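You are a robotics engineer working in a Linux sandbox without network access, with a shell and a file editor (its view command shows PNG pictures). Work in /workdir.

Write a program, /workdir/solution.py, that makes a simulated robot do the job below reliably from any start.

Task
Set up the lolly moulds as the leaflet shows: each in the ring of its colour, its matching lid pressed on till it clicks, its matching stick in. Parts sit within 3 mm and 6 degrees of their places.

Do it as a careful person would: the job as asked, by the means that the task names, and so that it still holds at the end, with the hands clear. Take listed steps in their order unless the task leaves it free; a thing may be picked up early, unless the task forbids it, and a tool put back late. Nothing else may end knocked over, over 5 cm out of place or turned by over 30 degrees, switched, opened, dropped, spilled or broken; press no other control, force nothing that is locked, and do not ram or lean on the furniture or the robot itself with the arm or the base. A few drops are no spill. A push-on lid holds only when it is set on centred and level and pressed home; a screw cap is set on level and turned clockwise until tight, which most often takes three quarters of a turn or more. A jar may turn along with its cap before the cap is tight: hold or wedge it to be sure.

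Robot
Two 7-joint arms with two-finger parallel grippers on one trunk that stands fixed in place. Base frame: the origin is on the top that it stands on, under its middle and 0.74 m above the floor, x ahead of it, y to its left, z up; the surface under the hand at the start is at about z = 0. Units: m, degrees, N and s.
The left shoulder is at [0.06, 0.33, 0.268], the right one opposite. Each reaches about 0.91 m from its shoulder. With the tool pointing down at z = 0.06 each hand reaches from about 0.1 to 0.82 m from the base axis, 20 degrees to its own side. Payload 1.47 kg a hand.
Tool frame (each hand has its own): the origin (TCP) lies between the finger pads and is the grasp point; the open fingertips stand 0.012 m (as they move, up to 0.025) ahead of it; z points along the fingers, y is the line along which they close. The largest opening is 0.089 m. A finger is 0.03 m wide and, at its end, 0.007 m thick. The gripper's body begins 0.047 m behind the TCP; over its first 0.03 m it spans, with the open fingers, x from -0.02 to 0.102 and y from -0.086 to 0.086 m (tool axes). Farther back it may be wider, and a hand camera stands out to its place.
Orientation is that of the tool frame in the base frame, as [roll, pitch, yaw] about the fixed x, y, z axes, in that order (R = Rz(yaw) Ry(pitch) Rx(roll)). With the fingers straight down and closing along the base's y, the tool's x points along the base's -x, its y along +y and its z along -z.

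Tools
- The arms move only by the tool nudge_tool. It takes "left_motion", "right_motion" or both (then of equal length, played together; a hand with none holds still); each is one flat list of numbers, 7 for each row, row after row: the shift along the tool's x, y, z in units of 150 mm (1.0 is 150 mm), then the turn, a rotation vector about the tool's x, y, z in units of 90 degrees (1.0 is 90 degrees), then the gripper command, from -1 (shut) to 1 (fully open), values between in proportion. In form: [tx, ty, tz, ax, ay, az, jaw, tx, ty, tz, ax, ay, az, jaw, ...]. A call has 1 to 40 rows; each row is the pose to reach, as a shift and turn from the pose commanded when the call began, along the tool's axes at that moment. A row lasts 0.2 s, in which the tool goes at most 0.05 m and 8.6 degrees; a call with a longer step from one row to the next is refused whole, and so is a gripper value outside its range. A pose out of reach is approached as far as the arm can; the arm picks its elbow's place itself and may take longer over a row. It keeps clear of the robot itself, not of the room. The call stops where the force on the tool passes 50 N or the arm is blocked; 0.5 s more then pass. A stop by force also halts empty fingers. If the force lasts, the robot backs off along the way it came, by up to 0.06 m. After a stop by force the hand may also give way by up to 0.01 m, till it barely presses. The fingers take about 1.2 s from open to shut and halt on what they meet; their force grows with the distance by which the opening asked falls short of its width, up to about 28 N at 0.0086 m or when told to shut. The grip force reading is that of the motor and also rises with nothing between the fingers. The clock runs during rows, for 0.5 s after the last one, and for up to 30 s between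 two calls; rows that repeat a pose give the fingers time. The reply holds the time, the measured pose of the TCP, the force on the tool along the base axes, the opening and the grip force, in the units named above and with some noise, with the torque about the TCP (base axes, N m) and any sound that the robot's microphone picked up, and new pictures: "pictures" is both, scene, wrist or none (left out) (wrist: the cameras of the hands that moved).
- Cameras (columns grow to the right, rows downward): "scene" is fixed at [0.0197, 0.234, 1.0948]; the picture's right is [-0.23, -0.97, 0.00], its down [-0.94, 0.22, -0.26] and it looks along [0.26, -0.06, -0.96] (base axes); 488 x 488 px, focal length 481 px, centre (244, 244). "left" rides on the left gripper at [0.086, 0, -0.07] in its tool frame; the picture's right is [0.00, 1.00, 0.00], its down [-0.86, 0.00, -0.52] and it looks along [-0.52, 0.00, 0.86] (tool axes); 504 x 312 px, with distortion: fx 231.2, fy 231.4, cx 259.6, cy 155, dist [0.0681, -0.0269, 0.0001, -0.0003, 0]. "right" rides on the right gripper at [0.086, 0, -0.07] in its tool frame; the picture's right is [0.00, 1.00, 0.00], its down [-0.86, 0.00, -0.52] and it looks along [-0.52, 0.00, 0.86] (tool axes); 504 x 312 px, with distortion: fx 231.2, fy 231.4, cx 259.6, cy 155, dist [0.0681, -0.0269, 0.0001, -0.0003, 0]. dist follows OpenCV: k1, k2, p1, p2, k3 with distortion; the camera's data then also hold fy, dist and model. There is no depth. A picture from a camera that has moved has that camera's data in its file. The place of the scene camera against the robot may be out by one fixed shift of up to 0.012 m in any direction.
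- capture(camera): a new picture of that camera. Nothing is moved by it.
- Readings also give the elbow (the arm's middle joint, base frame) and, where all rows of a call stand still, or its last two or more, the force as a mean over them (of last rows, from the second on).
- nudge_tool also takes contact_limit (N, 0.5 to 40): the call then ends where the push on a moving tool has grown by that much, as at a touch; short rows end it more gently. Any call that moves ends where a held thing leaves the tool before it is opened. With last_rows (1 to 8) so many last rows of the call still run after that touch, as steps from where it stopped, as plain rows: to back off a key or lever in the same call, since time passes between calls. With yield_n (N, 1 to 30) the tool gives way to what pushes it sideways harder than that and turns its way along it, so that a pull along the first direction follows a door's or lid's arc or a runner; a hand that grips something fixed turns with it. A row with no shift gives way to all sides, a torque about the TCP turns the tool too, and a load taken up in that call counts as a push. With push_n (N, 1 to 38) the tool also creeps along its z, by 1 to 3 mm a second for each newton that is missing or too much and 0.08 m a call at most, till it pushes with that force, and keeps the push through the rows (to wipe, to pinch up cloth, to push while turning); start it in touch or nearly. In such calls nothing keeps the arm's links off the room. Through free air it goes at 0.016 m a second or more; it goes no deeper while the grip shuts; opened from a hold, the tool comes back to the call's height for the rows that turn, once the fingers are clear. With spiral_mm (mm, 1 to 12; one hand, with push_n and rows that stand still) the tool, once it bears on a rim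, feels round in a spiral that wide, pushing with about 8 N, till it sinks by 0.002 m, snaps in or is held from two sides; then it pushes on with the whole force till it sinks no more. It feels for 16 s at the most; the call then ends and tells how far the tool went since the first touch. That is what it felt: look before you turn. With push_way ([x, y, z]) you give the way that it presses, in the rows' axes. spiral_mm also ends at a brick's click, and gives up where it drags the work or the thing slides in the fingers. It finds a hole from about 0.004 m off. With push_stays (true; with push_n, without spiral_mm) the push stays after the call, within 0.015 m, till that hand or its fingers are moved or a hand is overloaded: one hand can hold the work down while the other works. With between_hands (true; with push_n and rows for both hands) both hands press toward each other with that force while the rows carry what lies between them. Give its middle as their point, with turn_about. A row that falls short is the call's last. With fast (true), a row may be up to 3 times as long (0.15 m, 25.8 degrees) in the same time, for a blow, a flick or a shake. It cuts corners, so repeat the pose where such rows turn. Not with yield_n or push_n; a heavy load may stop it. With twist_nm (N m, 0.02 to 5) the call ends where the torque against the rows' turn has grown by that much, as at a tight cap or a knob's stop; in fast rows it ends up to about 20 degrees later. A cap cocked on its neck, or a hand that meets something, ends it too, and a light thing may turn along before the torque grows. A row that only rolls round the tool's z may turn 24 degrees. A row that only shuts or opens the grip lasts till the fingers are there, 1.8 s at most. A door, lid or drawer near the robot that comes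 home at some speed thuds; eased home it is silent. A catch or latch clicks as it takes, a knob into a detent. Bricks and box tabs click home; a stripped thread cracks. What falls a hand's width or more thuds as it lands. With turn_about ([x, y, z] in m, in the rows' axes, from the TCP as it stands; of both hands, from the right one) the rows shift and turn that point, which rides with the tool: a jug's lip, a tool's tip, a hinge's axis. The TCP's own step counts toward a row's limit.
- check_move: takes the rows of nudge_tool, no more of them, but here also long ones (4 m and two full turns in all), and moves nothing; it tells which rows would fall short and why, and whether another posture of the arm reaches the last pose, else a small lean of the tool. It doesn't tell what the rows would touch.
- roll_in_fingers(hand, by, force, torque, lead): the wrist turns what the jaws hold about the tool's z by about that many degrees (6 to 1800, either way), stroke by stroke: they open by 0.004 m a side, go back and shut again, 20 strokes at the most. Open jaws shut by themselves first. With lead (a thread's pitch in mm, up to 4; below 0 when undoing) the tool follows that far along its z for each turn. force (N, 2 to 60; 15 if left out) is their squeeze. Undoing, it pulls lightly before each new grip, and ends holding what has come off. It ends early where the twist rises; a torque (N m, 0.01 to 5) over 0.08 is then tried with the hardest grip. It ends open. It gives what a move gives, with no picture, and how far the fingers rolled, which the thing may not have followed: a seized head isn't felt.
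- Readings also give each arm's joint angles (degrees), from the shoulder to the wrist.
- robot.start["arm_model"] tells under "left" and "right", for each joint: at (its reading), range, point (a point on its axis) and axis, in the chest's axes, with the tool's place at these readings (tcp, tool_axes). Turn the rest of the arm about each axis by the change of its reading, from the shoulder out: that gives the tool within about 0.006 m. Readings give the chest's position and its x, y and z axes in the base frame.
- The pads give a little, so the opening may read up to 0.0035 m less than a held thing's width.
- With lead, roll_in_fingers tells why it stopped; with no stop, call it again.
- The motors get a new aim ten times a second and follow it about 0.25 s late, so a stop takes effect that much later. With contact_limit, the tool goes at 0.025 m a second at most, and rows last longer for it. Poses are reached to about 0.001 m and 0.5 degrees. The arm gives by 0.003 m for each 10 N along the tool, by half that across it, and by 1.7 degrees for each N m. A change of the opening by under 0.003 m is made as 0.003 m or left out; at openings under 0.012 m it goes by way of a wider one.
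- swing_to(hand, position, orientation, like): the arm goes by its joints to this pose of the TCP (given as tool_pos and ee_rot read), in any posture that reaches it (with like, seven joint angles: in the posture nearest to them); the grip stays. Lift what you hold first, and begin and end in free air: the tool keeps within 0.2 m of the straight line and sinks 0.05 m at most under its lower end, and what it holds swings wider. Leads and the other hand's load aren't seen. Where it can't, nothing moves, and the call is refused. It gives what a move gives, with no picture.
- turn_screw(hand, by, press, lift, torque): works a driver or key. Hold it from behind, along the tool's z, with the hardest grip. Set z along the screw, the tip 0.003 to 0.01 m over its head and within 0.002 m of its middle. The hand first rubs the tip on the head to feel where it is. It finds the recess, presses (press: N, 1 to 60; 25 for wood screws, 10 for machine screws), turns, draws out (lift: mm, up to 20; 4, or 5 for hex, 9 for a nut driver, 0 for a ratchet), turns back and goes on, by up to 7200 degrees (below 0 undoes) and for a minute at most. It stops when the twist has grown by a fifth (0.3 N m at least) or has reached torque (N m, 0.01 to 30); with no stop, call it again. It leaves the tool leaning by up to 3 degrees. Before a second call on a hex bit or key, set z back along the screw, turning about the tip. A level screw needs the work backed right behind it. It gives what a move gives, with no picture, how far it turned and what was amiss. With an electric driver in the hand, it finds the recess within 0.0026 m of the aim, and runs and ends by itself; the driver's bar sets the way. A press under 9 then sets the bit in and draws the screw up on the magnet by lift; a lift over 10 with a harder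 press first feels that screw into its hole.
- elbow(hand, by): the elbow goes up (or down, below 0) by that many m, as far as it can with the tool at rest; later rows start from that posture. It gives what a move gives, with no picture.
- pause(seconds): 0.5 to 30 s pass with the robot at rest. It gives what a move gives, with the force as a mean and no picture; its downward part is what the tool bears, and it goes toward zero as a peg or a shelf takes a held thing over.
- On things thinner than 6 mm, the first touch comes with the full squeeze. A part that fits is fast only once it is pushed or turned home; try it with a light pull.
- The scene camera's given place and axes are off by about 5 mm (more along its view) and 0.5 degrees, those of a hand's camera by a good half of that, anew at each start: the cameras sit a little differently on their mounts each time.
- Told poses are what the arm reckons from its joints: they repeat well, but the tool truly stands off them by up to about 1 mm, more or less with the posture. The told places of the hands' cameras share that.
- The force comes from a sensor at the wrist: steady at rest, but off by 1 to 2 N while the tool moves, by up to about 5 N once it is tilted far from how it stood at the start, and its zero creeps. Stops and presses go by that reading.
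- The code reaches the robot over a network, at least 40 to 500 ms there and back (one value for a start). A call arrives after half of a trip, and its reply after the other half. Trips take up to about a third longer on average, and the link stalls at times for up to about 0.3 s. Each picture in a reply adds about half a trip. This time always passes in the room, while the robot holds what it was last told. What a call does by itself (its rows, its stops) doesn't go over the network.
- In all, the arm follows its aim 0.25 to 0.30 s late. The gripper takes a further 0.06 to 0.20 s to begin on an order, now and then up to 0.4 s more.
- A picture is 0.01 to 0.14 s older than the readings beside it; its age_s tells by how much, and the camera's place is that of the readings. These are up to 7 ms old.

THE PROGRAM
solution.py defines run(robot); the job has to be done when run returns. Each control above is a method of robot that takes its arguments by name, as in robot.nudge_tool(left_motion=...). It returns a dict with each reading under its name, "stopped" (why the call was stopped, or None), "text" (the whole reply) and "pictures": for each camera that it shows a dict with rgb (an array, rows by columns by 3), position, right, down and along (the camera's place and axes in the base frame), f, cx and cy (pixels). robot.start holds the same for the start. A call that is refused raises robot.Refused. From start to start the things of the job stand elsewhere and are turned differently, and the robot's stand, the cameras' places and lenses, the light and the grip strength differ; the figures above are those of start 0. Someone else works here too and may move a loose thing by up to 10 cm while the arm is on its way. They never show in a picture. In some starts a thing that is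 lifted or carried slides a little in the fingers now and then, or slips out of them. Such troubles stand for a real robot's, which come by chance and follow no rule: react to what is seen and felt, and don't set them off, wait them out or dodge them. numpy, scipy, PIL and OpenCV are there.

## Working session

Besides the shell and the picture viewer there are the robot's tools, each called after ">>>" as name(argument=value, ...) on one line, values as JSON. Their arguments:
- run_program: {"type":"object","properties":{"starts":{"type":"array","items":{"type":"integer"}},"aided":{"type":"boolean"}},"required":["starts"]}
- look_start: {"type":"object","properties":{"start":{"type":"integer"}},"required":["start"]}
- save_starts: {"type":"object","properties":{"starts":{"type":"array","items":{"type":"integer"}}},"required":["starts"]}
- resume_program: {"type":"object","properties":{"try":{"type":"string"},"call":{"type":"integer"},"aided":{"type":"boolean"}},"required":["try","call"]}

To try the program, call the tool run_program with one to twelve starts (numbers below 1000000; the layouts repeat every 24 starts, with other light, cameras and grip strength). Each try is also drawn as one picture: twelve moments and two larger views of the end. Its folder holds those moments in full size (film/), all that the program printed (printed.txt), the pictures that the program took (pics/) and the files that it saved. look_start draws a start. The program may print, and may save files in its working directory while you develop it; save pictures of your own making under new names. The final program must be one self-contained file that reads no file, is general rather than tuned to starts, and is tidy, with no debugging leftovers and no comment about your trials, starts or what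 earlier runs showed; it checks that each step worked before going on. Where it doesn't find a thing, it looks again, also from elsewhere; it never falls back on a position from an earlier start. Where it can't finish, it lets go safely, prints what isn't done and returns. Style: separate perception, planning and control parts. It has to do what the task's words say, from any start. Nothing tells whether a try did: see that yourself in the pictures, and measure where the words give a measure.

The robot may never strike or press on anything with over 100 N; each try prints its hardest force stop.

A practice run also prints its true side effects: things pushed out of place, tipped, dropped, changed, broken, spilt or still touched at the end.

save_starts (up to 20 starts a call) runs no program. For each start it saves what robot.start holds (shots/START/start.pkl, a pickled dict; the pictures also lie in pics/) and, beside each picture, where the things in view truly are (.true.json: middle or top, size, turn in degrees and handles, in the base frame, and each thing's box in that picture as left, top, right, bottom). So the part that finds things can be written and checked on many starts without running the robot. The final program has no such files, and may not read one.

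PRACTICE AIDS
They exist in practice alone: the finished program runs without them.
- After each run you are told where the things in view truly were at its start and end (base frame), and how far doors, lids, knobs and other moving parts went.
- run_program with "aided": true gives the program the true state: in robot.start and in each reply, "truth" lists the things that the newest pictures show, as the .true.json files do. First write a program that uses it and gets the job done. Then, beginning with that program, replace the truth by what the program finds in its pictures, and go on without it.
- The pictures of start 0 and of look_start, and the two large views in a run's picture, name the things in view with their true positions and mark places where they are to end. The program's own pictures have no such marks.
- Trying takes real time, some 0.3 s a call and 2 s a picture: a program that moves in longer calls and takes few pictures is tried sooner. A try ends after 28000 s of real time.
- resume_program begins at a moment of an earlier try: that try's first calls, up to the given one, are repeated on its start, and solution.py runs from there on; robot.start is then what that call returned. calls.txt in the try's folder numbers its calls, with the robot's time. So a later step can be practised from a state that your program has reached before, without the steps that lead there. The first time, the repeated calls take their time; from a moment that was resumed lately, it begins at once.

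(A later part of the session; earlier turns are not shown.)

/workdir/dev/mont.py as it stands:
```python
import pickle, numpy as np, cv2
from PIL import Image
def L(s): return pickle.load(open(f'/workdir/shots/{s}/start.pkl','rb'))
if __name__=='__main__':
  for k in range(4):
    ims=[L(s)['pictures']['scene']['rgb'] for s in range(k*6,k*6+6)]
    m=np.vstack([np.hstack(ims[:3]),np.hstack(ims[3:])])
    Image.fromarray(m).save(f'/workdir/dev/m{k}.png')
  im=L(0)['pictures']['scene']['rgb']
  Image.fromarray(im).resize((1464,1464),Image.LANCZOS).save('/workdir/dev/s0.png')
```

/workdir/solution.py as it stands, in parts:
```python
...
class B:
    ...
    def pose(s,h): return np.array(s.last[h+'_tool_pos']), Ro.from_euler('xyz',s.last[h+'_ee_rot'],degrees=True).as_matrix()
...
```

View /workdir/dev/g.png

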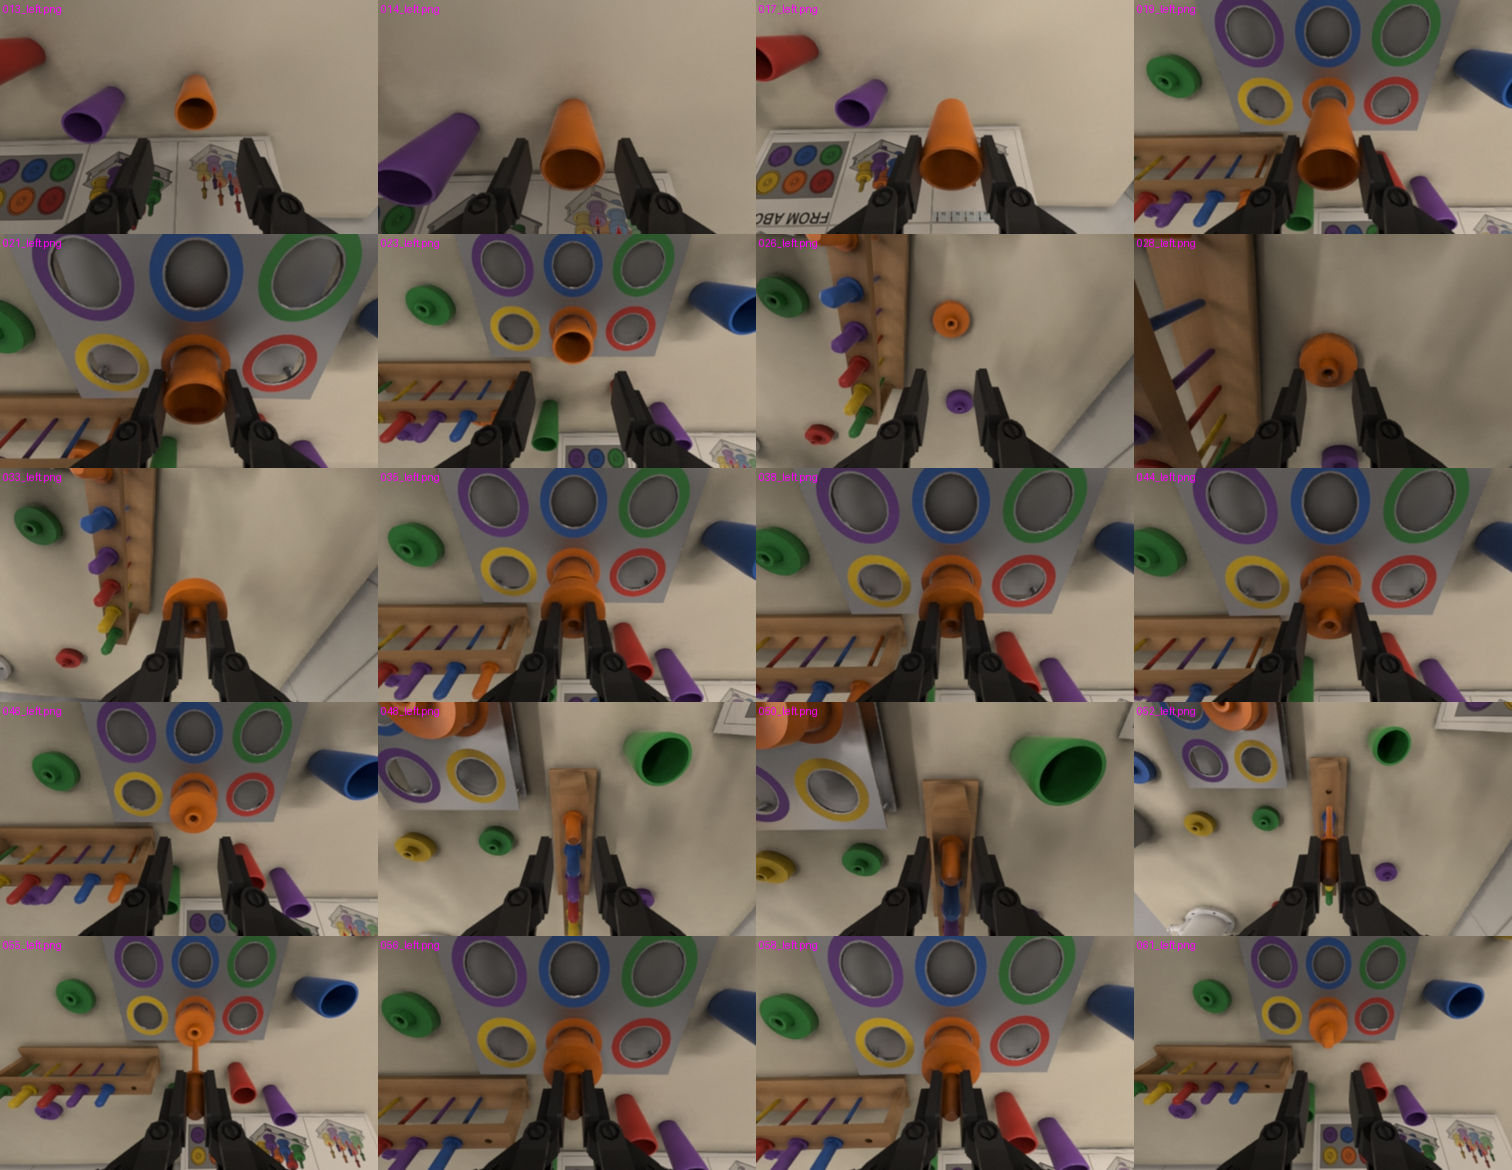

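```bash
cd /workdir; cat > src/10_model.py <<'E'
"""Sets up the lolly mould set: moulds into their rings, lids pressed on, sticks in.

The file has five parts: the model of the things and the robot, perception, planning, control,
and the job that ties them together. Lengths are in m; angles are in radians unless named degrees.
"""
import heapq
from collections import namedtuple
from dataclasses import dataclass, field

import cv2
import numpy as np
from scipy.spatial.transform import Rotation

# ======================================================================================
# Model: the things, the room and the robot
# ======================================================================================

UP = np.array([0.0, 0.0, 1.0])
HANDS = ("left", "right")
HUES = {"red": 2, "orange": 25, "yellow": 48, "green": 130, "blue": 215, "purple": 275}
COLOURS = tuple(HUES)

# A shape is a solid of revolution: convex pieces, each a list of (height over the foot, radius).
Shape = namedtuple("Shape", "name pieces")
MOULD = Shape("mould", (((0.0, 0.015), (0.075, 0.021)),))
LID = Shape("lid", (((0.0, 0.024), (0.014, 0.024)), ((0.014, 0.008), (0.024, 0.008))))
STICK = Shape("stick", (((0.0, 0.001), (0.005, 0.003), (0.066, 0.003)),
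                        ((0.066, 0.010), (0.069, 0.010)),
                        ((0.069, 0.0065), (0.096, 0.0065), (0.099, 0.004))))
STICK_HEAD = Shape("stick", STICK.pieces[1:])
RING = Shape("ring", (((0.0, 0.029),),))
STEPS = (MOULD, LID, STICK)

RING_HOLE = 0.021
RING_PITCH = 0.068
STAND_SIZE = np.array([0.212, 0.144, 0.041])
HOLDER_SIZE = np.array([0.244, 0.060, 0.080])
HOLDER_RAIL = 0.034
LEAFLET_SIZE = np.array([0.193, 0.42, 0.265])
LEAFLET_LEAN = 0.5
REST_HEIGHT = {"mould": 0.0, "lid": 0.0, "stick": 0.014, "ring": STAND_SIZE[2]}
SEAT_HEIGHT = {"mould": 0.006, "lid": 0.071, "stick": 0.029}

UPPER_ARM = np.array([0.0525, 0.0, 0.293])
FOREARM = np.array([-0.0775, 0.0, 0.3426])
WRIST = np.array([-0.076, 0.0, 0.2468])
TOOL_AT_ZERO = np.diag([-1.0, -1.0, 1.0])
FULL_OPENING = 0.089

# Capsules (link, end, end, radius) of the right arm at zero angles, from its shoulder.
LINK_CAPSULES = (
    (0, (0, 0, -0.25), (0, 0, -0.05), 0.048), (1, (0, 0, 0), (0, 0.05, 0), 0.052),
    (2, (0, 0.082, 0), (0, 0.082, 0.11), 0.050), (2, (0, 0.04, 0.12), (0, 0, 0.12), 0.050),
    (2, (0, 0, 0.16), (0, 0, 0.20), 0.048), (3, (0.015, 0.012, 0.24), (0.0525, 0.012, 0.293), 0.048),
    (4, (0.0525, -0.03, 0.293), (0.0525, -0.076, 0.293), 0.049),
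    (4, (0.015, -0.076, 0.335), (-0.025, -0.076, 0.38), 0.047),
    (4, (-0.025, -0.04, 0.385), (-0.025, 0, 0.39), 0.045), (4, (-0.025, 0, 0.44), (-0.025, 0, 0.49), 0.043),
    (5, (-0.025, -0.025, 0.53), (-0.025, -0.06, 0.57), 0.038),
    (5, (-0.025, -0.06, 0.60), (-0.025, -0.06, 0.636), 0.038),
    (6, (-0.025, 0, 0.636), (-0.101, 0, 0.636), 0.044), (6, (-0.101, 0, 0.67), (-0.101, 0, 0.71), 0.042))
MAST_CAPSULES = (((0, 0, 0.02), (0, 0, 0.05), 0.052), ((0, 0, 0.11), (-0.25, 0, 0.85), 0.022))
MAST_PLATE = (np.array([-0.025, 0.0, 0.104]), np.array([0.098, 0.026, 0.011]))


def unit(vector):
    return vector / np.linalg.norm(vector, axis=-1, keepdims=True)


def turn(vector):
    """The rotation matrix of a rotation vector."""
    return Rotation.from_rotvec(vector).as_matrix()


def about(axis, angles):
    """Rotation matrices about the y axis (1) or the z axis (2) for an array of angles."""
    angles = np.asarray(angles, float)
    i, j = (axis + 1) % 3, (axis + 2) % 3
    matrices = np.zeros(angles.shape + (3, 3))
    matrices[..., axis, axis] = 1
    matrices[..., i, i] = matrices[..., j, j] = np.cos(angles)
    matrices[..., j, i] = np.sin(angles)
    matrices[..., i, j] = -np.sin(angles)
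    return matrices


def shortest_turn(start, end):
    """The least rotation that takes one unit vector to another."""
    cross = np.cross(start, end)
    sine = np.linalg.norm(cross)
    if sine < 1e-9:
        return np.eye(3) if start @ end > 0 else turn(np.pi * unit(np.cross(start, [0.6, 0.8, 0.1])))
    return turn(cross / sine * np.arctan2(sine, start @ end))


def angle_between(a, b):
    return float(np.arccos(np.clip(a @ b, -1, 1)))


def beads(start, end, spacing):
    """Points from start to end, at most the spacing apart."""
    start, end = np.array(start, float), np.array(end, float)
    return np.linspace(start, end, int(np.ceil(np.linalg.norm(end - start) / spacing)) + 1)


def fingertip_reach(opening):
    """How far the fingertips stand ahead of the TCP: the fingers swing on 55 mm links."""
    return np.sqrt(0.055 ** 2 - (opening / 2 - 0.009) ** 2) - 0.0297


@dataclass
class Pose:
    position: np.ndarray
    axes: np.ndarray

    def shifted(self, shift):
        return Pose(self.position + shift, self.axes)

    def inverse(self):
        return Pose(-self.axes.T @ self.position, self.axes.T)


@dataclass
class Body:
    """A round coloured thing: the middle of its foot and the way of its axis."""
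    shape: Shape
    colour: str
    foot: np.ndarray
    axis: np.ndarray = field(default_factory=UP.copy)

    @property
    def key(self):
        return self.shape.name, self.colour

    @property
    def height(self):
        return self.shape.pieces[-1][-1][0]

    @property
    def middle(self):
        return self.at((self.shape.pieces[0][0][0] + self.height) / 2)

    def at(self, height):
        return self.foot + height * self.axis

    def carried(self, pose):
        """The body as seen from outside a frame with that pose."""
        return Body(self.shape, self.colour, pose.position + pose.axes @ self.foot, pose.axes @ self.axis)

    def placed(self, foot, axis=UP):
        return Body(self.shape, self.colour, np.array(foot, float), np.array(axis, float))

    def rims(self, count=40):
        """Points on the circles that bound each convex piece."""
        angles = np.linspace(0, 2 * np.pi, count, endpoint=False)
        circle = np.column_stack([np.cos(angles), np.sin(angles)]) @ shortest_turn(UP, self.axis)[:, :2].T
        return [np.vstack([self.at(height) + radius * circle for height, radius in piece])
                for piece in self.shape.pieces]

    def spheres(self):
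        """Small spheres (x, y, z, radius) that cover the body's surface."""
        points = [beads(a, b, 0.015) for rim in self.rims(8) for a, b in zip(rim[:8], rim[-8:])]
        return np.column_stack([np.vstack(points), np.full(sum(map(len, points)), 0.002)])


@dataclass
class World:
    """What is known of the room. Parts and rings are bodies in the base frame."""
    parts: dict = field(default_factory=dict)
    rings: dict = field(default_factory=dict)
    slots: dict = field(default_factory=dict)
    seated: set = field(default_factory=set)
    wall: float = -0.46
    leaflet: tuple = (0.53, -1.0, 1.0)

    def seat(self, shape, colour):
        """The part where it belongs: in its ring, or on the part of the step before."""
        below = (STEPS[STEPS.index(shape) - 1].name, colour)
        base = self.parts[below] if below in self.seated and shape is not MOULD else self.rings[colour]
        return Body(shape, colour, np.append(base.foot[:2], SEAT_HEIGHT[shape.name]))


def row_frame(points):
    """The middle of some points on the table, and axes with x along their longest way."""
    points = np.array(points)[:, :2]
    way = np.linalg.svd(points - points.mean(0))[2][0]
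    return Pose(np.append(points.mean(0), 0.0), about(2, np.arctan2(way[1], way[0])))


def hand_spheres(opening):
    """Spheres (x, y, z, radius) in the tool frame that cover the gripper and its camera."""
    tip, half = fingertip_reach(opening), opening / 2
    side = [(x, half + 0.004 + back / 12, tip - 0.004 - back, 0.0045 + back / 12)
            for x in (-0.011, 0, 0.011) for back in (0, 0.012, 0.024)]
    side += [(x, half + out, tip - back, 0.012)
             for x in (-0.007, 0.007) for out, back in ((0.011, 0.045), (0.027, 0.062))]
    side += [(0, half / 2 + 0.033, -0.062, 0.018), (0, 0.04, -0.09, 0.022),
             (0, 0.018, -0.077, 0.030), (0, 0.014, -0.11, 0.039)]
    middle = [(0, 0, -0.15, 0.042), (0.086, 0, -0.073, 0.025), (0.058, 0, -0.1, 0.015), (-0.04, 0, -0.165, 0.013)]
    return np.vstack([side, np.array(side) * [1, -1, 1, 1], middle])


class Arm:
    """The kinematics of one arm, for arrays of postures. The left arm mirrors the right one."""

    def __init__(self, hand, model, chest):
        self.side = 1.0 if hand == "right" else -1.0
        self.signs = np.array([self.side, 1] * 3 + [self.side])
        self.shoulder = np.array(chest) + model["point"][0]
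        self.low, self.high = np.radians(model["range"]).T
        spheres = [(link, *point * [1, self.side, 1], radius)
                   for link, a, b, radius in LINK_CAPSULES for point in beads(a, b, 0.045)]
        self.links = np.array([sphere[0] for sphere in spheres])
        self.centres = np.array([sphere[1:4] for sphere in spheres])
        self.radii = np.array([sphere[4] for sphere in spheres])
        wrist = UPPER_ARM + FOREARM
        self.pivots = np.array([[0, 0, 0]] * 3 + [UPPER_ARM, wrist, wrist, wrist + WRIST])

    def frames(self, postures):
        """Each link's rotation and shift from its place at zero angles."""
        axes = [np.tile(np.eye(3), (len(postures), 1, 1))]
        shifts = [np.tile(self.shoulder, (len(postures), 1))]
        for joint, pivot in enumerate(self.pivots):
            axes.append(axes[-1] @ about(1 if joint % 2 else 2, postures[:, joint] * self.signs[joint]))
            shifts.append(shifts[-1] + (axes[-2] - axes[-1]) @ pivot)
        return np.stack(axes, 1), np.stack(shifts, 1)

    def tools(self, postures):
        axes, shifts = self.frames(postures)
        return axes[:, 7] @ self.pivots[6] + shifts[:, 7], axes[:, 7] @ TOOL_AT_ZERO

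    def tool(self, posture):
        positions, axes = self.tools(posture[None])
        return Pose(positions[0], axes[0])

    def link_centres(self, postures):
        axes, shifts = self.frames(postures)
        return np.einsum("nsij,sj->nsi", axes[:, self.links], self.centres) + shifts[:, self.links]

    def spheres(self, posture, opening):
        """Spheres (x, y, z, radius) that cover the arm and its hand."""
        tool, hand = self.tool(posture), hand_spheres(opening)
        hand[:, :3] = tool.position + hand[:, :3] @ tool.axes.T
        return np.vstack([np.column_stack([self.link_centres(posture[None])[0], self.radii]), hand])

    def room_in_joints(self, postures):
        return np.minimum(postures - self.low, self.high - postures).min(-1)

    def solutions(self, positions, axes):
        """Postures within the joint ranges for some tool poses, and the pose that each belongs to.

        With the last joint fixed, the wrist's middle is known and the rest follows in closed form.
        """
        last = np.radians(np.arange(-168, 169, 4.0))
        owner = np.repeat(np.arange(len(positions)), len(last))
        q7 = np.tile(last, len(positions))
        hand = axes[owner] @ TOOL_AT_ZERO @ about(2, -q7)
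        wrist = positions[owner] - hand @ WRIST - self.shoulder
        upper, fore = np.linalg.norm(UPPER_ARM), np.linalg.norm(FOREARM)
        bend = ((wrist ** 2).sum(1) - upper ** 2 - fore ** 2) / (2 * upper * fore)
        q4 = np.arccos(np.clip(bend, -1, 1)) + angle_between(UPPER_ARM / upper, FOREARM / fore)
        from_forearm = about(1, -q4) @ UPPER_ARM + FOREARM
        from_hand = np.einsum("nji,nj->ni", hand, wrist)
        lean = from_forearm[:, 2] / np.hypot(from_hand[:, 0], from_hand[:, 2])
        exists = (np.abs(bend) < 0.985) & (np.abs(lean) < 1)
        postures = []
        for flip in (1, -1):
            q6 = flip * np.arccos(np.clip(lean, -1, 1)) - np.arctan2(from_hand[:, 0], from_hand[:, 2])
            seen = np.einsum("nij,nj->ni", about(1, q6), from_hand)
            q5 = np.arctan2(0, from_forearm[:, 0]) - np.arctan2(seen[:, 1], seen[:, 0])
            top = hand @ about(1, -q6) @ about(2, -q5) @ about(1, -q4)
            for back in (1, -1):
                q1 = np.arctan2(back * top[:, 1, 2], back * top[:, 0, 2])
                q2 = back * np.arccos(np.clip(top[:, 2, 2], -1, 1))
                q3 = np.arctan2(back * top[:, 2, 1], -back * top[:, 2, 0])
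                postures.append(np.column_stack([q1, q2, q3, q4, q5, q6, q7]))
        postures = np.vstack(postures) * self.signs
        postures = (postures - self.low) % (2 * np.pi) + self.low
        good = np.tile(exists, 4) & (self.room_in_joints(postures) > np.radians(4))
        return postures[good], np.tile(owner, 4)[good]

    def follow(self, postures, positions, axes, rounds=3):
        """The postures that the least joint motion leads to near tool poses, and how far they miss."""
        for _ in range(rounds):
            links, shifts = self.frames(postures)
            pivots = np.einsum("njab,jb->nja", links[:, 1:], self.pivots) + shifts[:, 1:]
            ways = np.stack([links[:, j + 1, :, 1 if j % 2 else 2] * self.signs[j] for j in range(7)], 1)
            jacobian = np.concatenate([np.cross(ways, pivots[:, 6:] - pivots), ways], 2)
            off = Rotation.from_matrix(axes @ (links[:, 7] @ TOOL_AT_ZERO).transpose(0, 2, 1)).as_rotvec()
            error = np.hstack([positions - pivots[:, 6], off])
            normal = jacobian.transpose(0, 2, 1) @ jacobian + 1e-5 * np.eye(6)
            step = (jacobian @ np.linalg.solve(normal, error[..., None]))[..., 0]
            postures = postures + step / np.maximum(1, np.abs(step).max(1, keepdims=True) / 0.4)
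        return postures, np.linalg.norm(self.tools(postures)[0] - positions, axis=1)


def mast_spheres():
    return np.array([(*point, radius) for a, b, radius in MAST_CAPSULES for point in beads(a, b, 0.025)])

E
cat > src/20_perception.py <<'E'

# ======================================================================================
# Perception: finding the things in the hand cameras' pictures
# ======================================================================================

TABLE_TINT = np.array([1.06, 1.01, 0.93])
# For each colour: how far the hue may lie under and over its own, and the least saturation.
COLOUR_LIMITS = {"red": (22, 11, 0.42), "orange": (11, 11, 0.64), "yellow": (11, 20, 0.55),
                 "green": (40, 40, 0.33), "blue": (25, 25, 0.42), "purple": (28, 35, 0.30)}
ON_TABLE = np.array([[1, 0, 0, 0, 0, 0], [0, 1, 0, 0, 0, 0]]) * 0.02
TURNING_ON_TABLE = np.vstack([ON_TABLE, [0, 0, 0, 0, 0, 0.2]])

Edges = namedtuple("Edges", "points pulls misses expected")
Fit = namedtuple("Fit", "bodies support count")


class Camera:
    """What is learnt about a hand camera: its colour cast and how it truly sits on its mount."""

    def __init__(self, picture):
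        pixels = picture["rgb"][:180].reshape(-1, 3).astype(float)
        bright = pixels.max(1)
        plain = pixels[(pixels.min(1) > 0.66 * bright) & (bright > 70)]
        table = np.median(plain, 0) if len(plain) > 1000 else TABLE_TINT
        self.gains = TABLE_TINT * table.mean() / table
        self.shift = np.zeros(3)
        self.twist = np.zeros(3)
        self.calibrated = False


class View:
    """One picture, sorted into the six colours, with the places that the robot hides."""

    def __init__(self, picture, camera, tool, opening, robot_spheres):
        self.camera, self.tool = camera, tool
        self.told_position = np.array(picture["position"], float)
        self.told_axes = Rotation.from_matrix(
            np.column_stack([picture["right"], picture["down"], picture["along"]])).as_matrix()
        self.focal = np.array([picture["f"], picture.get("fy", picture["f"])])
        self.centre = np.array([picture["cx"], picture["cy"]])
        self.distortion = np.array(picture.get("dist", np.zeros(5)), float)
        self.size = np.array(picture["rgb"].shape[1::-1])
        self.recalibrate()
        self.rgb = cv2.GaussianBlur((picture["rgb"] * camera.gains).astype(np.float32), (0, 0), 0.7)
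        self.masks = colour_masks(self.rgb)
        self.hidden = self._hidden(opening, robot_spheres)

    def recalibrate(self):
        self.position = self.told_position + self.told_axes @ self.camera.shift
        self.axes = self.told_axes @ turn(self.camera.twist)

    def project(self, points):
        local = (points - self.position) @ self.axes
        flat = local[..., :2] / np.maximum(local[..., 2:], 1e-3)
        x, y = flat[..., 0], flat[..., 1]
        k1, k2, p1, p2, k3 = self.distortion
        r2 = np.minimum(x * x + y * y, 2.2)
        tangential = np.stack([2 * p1 * x * y + p2 * (r2 + 2 * x * x), p1 * (r2 + 2 * y * y) + 2 * p2 * x * y], -1)
        bent = flat * (1 + r2 * (k1 + r2 * (k2 + r2 * k3)))[..., None] + np.clip(tangential, -0.01, 0.01)
        return np.clip(bent * self.focal + self.centre, -4000, 4000)

    def at_height(self, pixel, height):
        """The point at that height which a pixel shows, or None if it looks too flat or upward."""
        matrix = np.array([[self.focal[0], 0, self.centre[0]], [0, self.focal[1], self.centre[1]], [0, 0, 1]])
        flat = cv2.undistortPoints(np.array([[pixel]], float), matrix, self.distortion)[0, 0]
        ray = unit(self.axes @ np.append(flat, 1))
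        if ray[2] > -0.25 or height > self.position[2] - 0.03:
            return None
        return self.position + ray * (height - self.position[2]) / ray[2]

    def faces(self, point):
        return (point - self.position) @ self.axes[:, 2] > 0.04

    def sample(self, image, pixels):
        pixels = np.atleast_3d(pixels.T).T.astype(np.float32)
        return cv2.remap(image, pixels[..., 0], pixels[..., 1], cv2.INTER_LINEAR, borderMode=cv2.BORDER_REPLICATE)

    def shows(self, pixels, hidden=None):
        """Which pixels lie in the picture and are not hidden."""
        hidden = self.hidden if hidden is None else hidden
        inside = ((pixels > 3) & (pixels < self.size - 4)).all(-1)
        whole = np.clip(np.round(pixels).astype(int), 0, self.size - 1)
        return inside & (hidden[whole[..., 1], whole[..., 0]] == 0)

    def paint(self, canvas, points, value=1, grow=0):
        """Fills the convex outline of some points."""
        hull = cv2.convexHull(np.round(self.project(points) * 16).astype(np.int32))
        cv2.fillConvexPoly(canvas, hull, value, cv2.LINE_8, 4)
        if grow:
            cv2.polylines(canvas, [hull], True, value, 2 * grow, cv2.LINE_8, 4)

    def silhouette(self, body):
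        canvas = np.zeros_like(self.hidden)
        for rim in body.rims(24):
            self.paint(canvas, rim)
        if body.shape is RING:
            self.paint(canvas, body.foot + (body.rims(24)[0] - body.foot) * RING_HOLE / RING.pieces[0][0][1], 0)
        return canvas

    def hidden_by(self, bodies):
        canvas = self.hidden.copy()
        for body in bodies:
            if self.faces(body.middle):
                for rim in body.rims(16):
                    self.paint(canvas, rim, grow=3)
        return canvas

    def _hidden(self, opening, robot_spheres):
        canvas = np.zeros(self.size[::-1], np.uint8)
        tip, half = fingertip_reach(opening), opening / 2
        outline = ((0, 0.008), (0.03, 0.013), (0.042, 0.024), (0.06, 0.04), (0.075, 0.042))
        for side in (1, -1):
            for pair in zip(outline, outline[1:]):
                corners = np.array([(x, side * (half + y), tip - back)
                                    for back, thick in pair for x in (-0.016, 0.016) for y in (0, thick)])
                self.paint(canvas, self.tool.position + corners @ self.tool.axes.T,
                           grow=3 if self.camera.calibrated else 12)
        ball = unit(np.array([p for p in np.ndindex(3, 3, 3) if p != (1, 1, 1)]) - 1.0)
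        for *centre, radius in robot_spheres:
            if (centre - self.position) @ self.axes[:, 2] > radius + 0.01:
                self.paint(canvas, centre + 1.1 * radius * ball)
        return canvas


def colour_masks(rgb):
    hue, saturation, value = cv2.split(cv2.cvtColor(rgb / 255, cv2.COLOR_RGB2HSV))
    masks = {}
    for colour, (under, over, least) in COLOUR_LIMITS.items():
        off = (hue - HUES[colour] + 180) % 360 - 180
        masks[colour] = ((off > -under) & (off < over) & (saturation > least)
                         & (saturation * value > 0.05)).astype(np.uint8)
    return masks


def outline(view, body):
    """Points on the body's silhouette, about two pixels apart, with their outward normals."""
    rims = body.rims()
    flats = [view.project(rim).astype(np.float32) for rim in rims]
    hulls = [cv2.convexHull(flat, returnPoints=False)[:, 0] for flat in flats]
    points, normals = [], []
    for piece, (rim, flat, hull) in enumerate(zip(rims, flats, hulls)):
        loop = np.append(hull, hull[0])
        sides = np.diff(flat[loop], axis=0)
        along = np.append(0, np.cumsum(np.linalg.norm(sides, axis=1) + 1e-6))
        marks = np.arange(0, along[-1], max(2.0, along[-1] / 160))
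        spots = np.column_stack([np.interp(marks, along, rim[loop, k]) for k in range(3)])
        side = sides[np.searchsorted(along, marks, side="right") - 1]
        outward = unit(side[:, ::-1] * [1, -1] + 1e-9)
        pixels = view.project(spots)
        outward *= np.sign(((pixels - flat[hull].mean(0)) * outward).sum(1))[:, None]
        free = np.ones(len(spots), bool)
        for other in set(range(len(rims))) - {piece}:
            free &= [cv2.pointPolygonTest(flats[other][hulls[other]], tuple(pixel), True) < -1.5 for pixel in pixels]
        points.append(spots[free])
        normals.append(outward[free])
    return np.vstack(points), np.vstack(normals)


def trace(view, body, reach, hidden):
    """Looks up to `reach` pixels across the body's expected outline for the edge of its colour.

    Gives the outline's points with an edge, how a shift of each moves its pixel across the outline,
    the edges' distances in pixels, and the number of points that should have been in sight.
    """
    nothing = Edges(np.zeros((0, 3)), np.zeros((0, 3)), np.zeros(0), 0)
    if not view.faces(body.middle):
        return nothing
    points, normals = outline(view, body)
    pixels = view.project(points)
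    seen = view.shows(pixels, hidden) & view.shows(pixels + 2 * normals, hidden)
    if not seen.any():
        return nothing
    points, normals, pixels = points[seen], normals[seen], pixels[seen]
    steps = np.arange(-reach - 3, reach + 3.1, 0.5)
    member = view.sample(view.masks[body.colour].astype(np.float32),
                         pixels[:, None] + steps[:, None] * normals[:, None])
    sums = np.cumsum(member, 1)
    falls = (2 * sums[:, 6:-6] - sums[:, :-12] - sums[:, 12:]) / 6
    offsets = steps[6:-6] + 0.25
    best = np.argmax(falls - 0.15 * np.abs(offsets) / reach, 1)
    coarse = offsets[best]
    near = np.arange(-2.5, 2.6, 0.5)
    colours = view.sample(view.rgb, pixels[:, None] + (coarse[:, None] + near)[..., None] * normals[:, None])
    chroma = colours - colours.mean(2, keepdims=True)
    contrast = chroma[:, :2].mean(1) - chroma[:, -2:].mean(1)
    slope = -np.diff(np.einsum("nsc,nc->ns", chroma, contrast), axis=1)
    weights = np.maximum(slope - 0.4 * slope.max(1, keepdims=True), 0) + 1e-9
    misses = coarse + weights @ (near[:-1] + 0.25) / weights.sum(1)
    good = ((falls[np.arange(len(best)), best] > 0.5) & (np.linalg.norm(contrast, axis=1) > 7)
            & view.shows(pixels + misses[:, None] * normals, hidden))
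    moved = view.project(points[:, None] + 1e-5 * np.eye(3)) - pixels[:, None]
    pulls = np.einsum("nkp,np->nk", moved, normals) / 1e-5
    return Edges(points[good], pulls[good], misses[good], len(points))


def robust_step(design, misses, so_far, scale):
    """Solves design @ step = misses, with outliers faded out and unit priors on so_far + step."""
    step = np.zeros(design.shape[1])
    for _ in range(6):
        weighted = design.T / (1 + ((misses - design @ step) / scale) ** 2) / 0.7 ** 2
        step = np.linalg.solve(weighted @ design + np.eye(len(step)), weighted @ misses - so_far)
    return step


def twist_rows(edges, pivot):
    return np.hstack([edges.pulls, np.cross(edges.points - pivot, edges.pulls)])


def twisted(bodies, twist, pivot):
    axes = turn(twist[3:])
    return [body.carried(Pose(pivot + twist[:3] - axes @ pivot, axes)) for body in bodies]


def refine(views, bodies, freedoms, reaches=(8, 4, 2), covers=(), pivot=None):
    """Moves bodies, as one, so that their outlines fit the pictures.

    Each row of freedoms is a shift and a turn about the pivot, of the size that is likely.
    Covers are bodies whose place in the picture is left out. The support is the share of the
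    outline in sight that has an edge on it.
    """
    pivot = np.mean([body.middle for body in bodies], 0) if pivot is None else pivot
    hidden = [view.hidden_by(covers) for view in views]
    amounts = np.zeros(len(freedoms) + 1)
    fitted, support, count = bodies, 0.0, 0
    for reach in reaches:
        found = [trace(view, body, reach, mask) for view, mask in zip(views, hidden) for body in fitted]
        edges = Edges(*(np.concatenate(column) for column in list(zip(*found))[:3]), sum(e.expected for e in found))
        if len(edges.misses) < 8:
            return Fit(bodies, 0.0, 0)
        swell = np.full(len(edges.misses), 0.15)
        design = np.column_stack([twist_rows(edges, pivot + amounts[:-1] @ freedoms[:, :3]) @ freedoms.T, swell])
        misses = edges.misses - swell * amounts[-1]
        step = robust_step(design, misses, amounts, reach / 4)
        amounts += step
        fitted = twisted(bodies, amounts[:-1] @ freedoms, pivot)
        count = int((np.abs(misses - design @ step) < 1.0).sum())
        support = count / edges.expected
    return Fit(fitted, support, count)


def calibrate(camera, views, rings):
    """Finds how the camera sits on its mount from pictures of the stand at several turns of the hand."""
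    spread = np.array([0.004] * 3 + [0.008] * 3)
    pivot = np.mean([ring.foot for ring in rings], 0)
    for reach in (10, 6, 3, 2, 2):
        design, misses = [], []
        for view in views:
            for ring in rings:
                edges = trace(view, ring, reach, view.hidden)
                mount = -(twist_rows(edges, view.position).reshape(-1, 3) @ view.told_axes).reshape(-1, 6)
                design.append(np.column_stack([mount * spread, twist_rows(edges, pivot) @ TURNING_ON_TABLE.T,
                                               np.full(len(mount), 0.3)]))
                misses.append(edges.misses)
        design, misses = np.vstack(design), np.concatenate(misses)
        so_far = np.concatenate([np.append(camera.shift, camera.twist) / spread, np.zeros(4)])
        step = robust_step(design, misses, so_far, reach / 4)
        camera.shift, camera.twist = np.split((so_far + step)[:6] * spread, 2)
        rings = twisted(rings, step[6:9] @ TURNING_ON_TABLE, pivot)
        for view in views:
            view.recalibrate()
    good = np.abs(misses - design @ step) < 0.7
    camera.calibrated = good.sum() > 300 and good.mean() > 0.8
    return rings


def blobs(view, colour):
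    """The patches of one colour, each as a mask with its middle."""
    mask = cv2.morphologyEx(view.masks[colour], cv2.MORPH_OPEN, np.ones((2, 2), np.uint8))
    count, labels, stats, middles = cv2.connectedComponentsWithStats(mask)
    return [(labels == k, middles[k]) for k in range(1, count) if stats[k, cv2.CC_STAT_AREA] >= 30]


def match_blob(view, blob, middle, body):
    """Slides a body over the table until its silhouette lies on a patch; gives it with their overlap."""
    height = body.middle[2]
    target = view.at_height(middle, height)
    if target is None:
        return body, 0.0
    body = body.placed(body.foot + target - body.middle, body.axis)
    sight = view.hidden == 0
    for _ in range(3):
        shown = view.silhouette(body) & sight
        moments = cv2.moments(shown, True)
        if not 0.4 < blob.sum() / (moments["m00"] + 1) < 2.0:
            return body, 0.0
        now = view.at_height(np.array([moments["m10"], moments["m01"]]) / moments["m00"], height)
        if now is None:
            return body, 0.0
        body = body.placed(body.foot + target - now, body.axis)
    shown = (view.silhouette(body) > 0) & sight
    in_sight = view.shows(view.project(np.vstack(body.rims(12)))).mean()
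    return body, (shown & blob).sum() / (shown | blob).sum() * min(1.0, 0.4 + 0.75 * in_sight)


def resting(shape, colour):
    """The part as it stands before the job, somewhere on the table, as far as it can be seen."""
    return Body(STICK_HEAD if shape is STICK else shape, colour, REST_HEIGHT[shape.name] * UP)


def colour_share(view, body, covers=()):
    """The share of the body's silhouette that has its colour, or None if it is mostly out of sight."""
    if not view.faces(body.middle):
        return None
    hidden = view.hidden_by(covers)
    if view.shows(view.project(np.vstack(body.rims(12))), hidden).mean() < 0.7:
        return None
    shown = (view.silhouette(body) > 0) & (hidden == 0)
    return view.masks[body.colour][shown].mean() if shown.sum() > 20 else None


def find(views, models):
    """Where one of the models (poses of one thing) is borne out best by all the pictures, or None."""
    sightings = []
    for index, view in enumerate(views):
        for blob, middle in blobs(view, models[0].colour):
            for model in models:
                body, overlap = match_blob(view, blob, middle, model)
                if overlap > 0.55 and -0.08 < body.middle[0] < 0.75:
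                    sightings.append((overlap, index, body))
    best, most = None, 0.2
    for _, _, body in sightings:
        evidence = 0.0
        for index, view in enumerate(views):
            overlaps = [overlap for overlap, where, other in sightings if where == index
                        and np.linalg.norm(other.middle - body.middle) < 0.015 and other.axis @ body.axis > 0.9]
            if overlaps:
                evidence += max(overlaps) - 0.55
            else:
                share = colour_share(view, body)
                evidence -= 0.12 if share is not None and share < 0.3 else 0.0
        if evidence > most:
            best, most = body, evidence
    return best


def stand_rings(sighted):
    """Snaps six sighted rings to the stand's grid; None if they do not form it."""
    if any(ring is None for ring in sighted):
        return None
    frame = row_frame([ring.foot for ring in sighted])
    local = (np.array([ring.foot for ring in sighted]) - frame.position) @ frame.axes
    grid = np.column_stack([np.round(local[:, 0] / RING_PITCH) * RING_PITCH,
                            np.sign(local[:, 1]) * RING_PITCH / 2, np.full(len(local), STAND_SIZE[2])])
    if np.abs(grid - local).max() > 0.012 or len(set(map(tuple, grid))) < len(sighted):
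        return None
    return [ring.placed(frame.position + frame.axes @ spot) for ring, spot in zip(sighted, grid)]

E
cat > dev/t_kin.py <<'E'
import sys; sys.path.insert(0,'/workdir/dev')
from mont import L
import time,pickle
exec(open('/workdir/src/10_model.py').read())
d=L(0)
for h in HANDS:
    a=Arm(h,d['arm_model'][h],d['chest position'])
    q=np.radians(d[h+'_joint angles']); t=a.tool(q); print(t.position,d[h+'_tool_pos'],Rotation.from_matrix(t.axes).as_euler('xyz',degrees=True))
    t0=time.time(); Q,o=a.solutions(t.position[None],t.axes[None]); print(len(Q),time.time()-t0)
    P,R=a.tools(Q); print(abs(P-t.position).max(),abs(R-t.axes).max(), np.degrees(Q[np.argmin(abs(Q-q).sum(1))]).round(1),d[h+'_joint angles'])
log=pickle.load(open('/workdir/runs/003_start0/log.pkl','rb'))
for i in (0,1,3,4,6):
    print(log[i]['stopped'] is not None,(lambda s:(s[:,1]-s[:,3]).min())(a.spheres(np.radians(log[i]['right_joint angles']),.089)))
# least-norm prediction
for i in range(7,18):
    q=np.radians(log[i]['right_joint angles'])[None]; q1=np.radians(log[i+1]['right_joint angles'])
    A=a.tool(q[0]); B=a.tool(q1); rv=Rotation.from_matrix(B.axes@A.axes.T).as_rotvec()
    for f in np.linspace(0,1,8): q,e=a.follow(q,(A.position+f*(B.position-A.position))[None],(turn(rv*f)@A.axes)[None])
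    print(np.degrees(q[0]-q1).round(1))
E
python3 dev/t_kin.py
```

```text
[0.29148803 0.6567455  0.26843969] [0.2917, 0.6565, 0.2684] [-1.79988647e+02 -3.82029739e-02  1.79933460e+02]
83 0.0005166530609130859
3.885780586188048e-16 1.3080899211037611e-15 [-42.  -14.9 -11.4 125.4  -3.2  69.3 128. ] [-34.9, -15.4, -17.8, 125.4, -5.0, 69.4, 129.6]
[ 0.38839156 -0.04607765  0.29062707] [0.3886, -0.0459, 0.2906] [-1.79798353e+02  1.32583271e-01 -1.79702482e+02]
76 0.00034236907958984375
6.661338147750939e-16 1.1249681741709594e-15 [  35.    -8.6    5.6  115.9    0.6   72.7 -140. ] [35.8, -8.6, 4.8, 115.9, 0.5, 72.7, -139.9]
True -0.4852914191580156
True -0.4864616987318008
False -0.4901670967284915
True -0.48224571922000403
True -0.4839357881042733
[-0.2 -0.   0.2 -0.   0.   0.  -0. ]
[ 0.  0. -0. -0. -0.  0.  0.]
[-0.4 -0.   0.4  0.   0.1 -0.  -0. ]
[-1.9 -0.2  1.8 -0.   0.6  0.1 -0.5]
[-0.8  0.2  0.9 -0.  -0.4  0.1  0.3]
[ 0.4 -0.1 -0.4  0.   0.3 -0.1 -0.2]
[ 0.2 -0.1 -0.3 -0.   0.3  0.  -0.2]
[ 0.1 -0.  -0.3  0.   0.2 -0.  -0.1]
[ 0. -0. -0.  0.  0. -0. -0.]
[-0.  0.  0. -0. -0.  0.  0.]
[-1.2  1.   6.9 -1.2 -6.3  1.   1.1]
```

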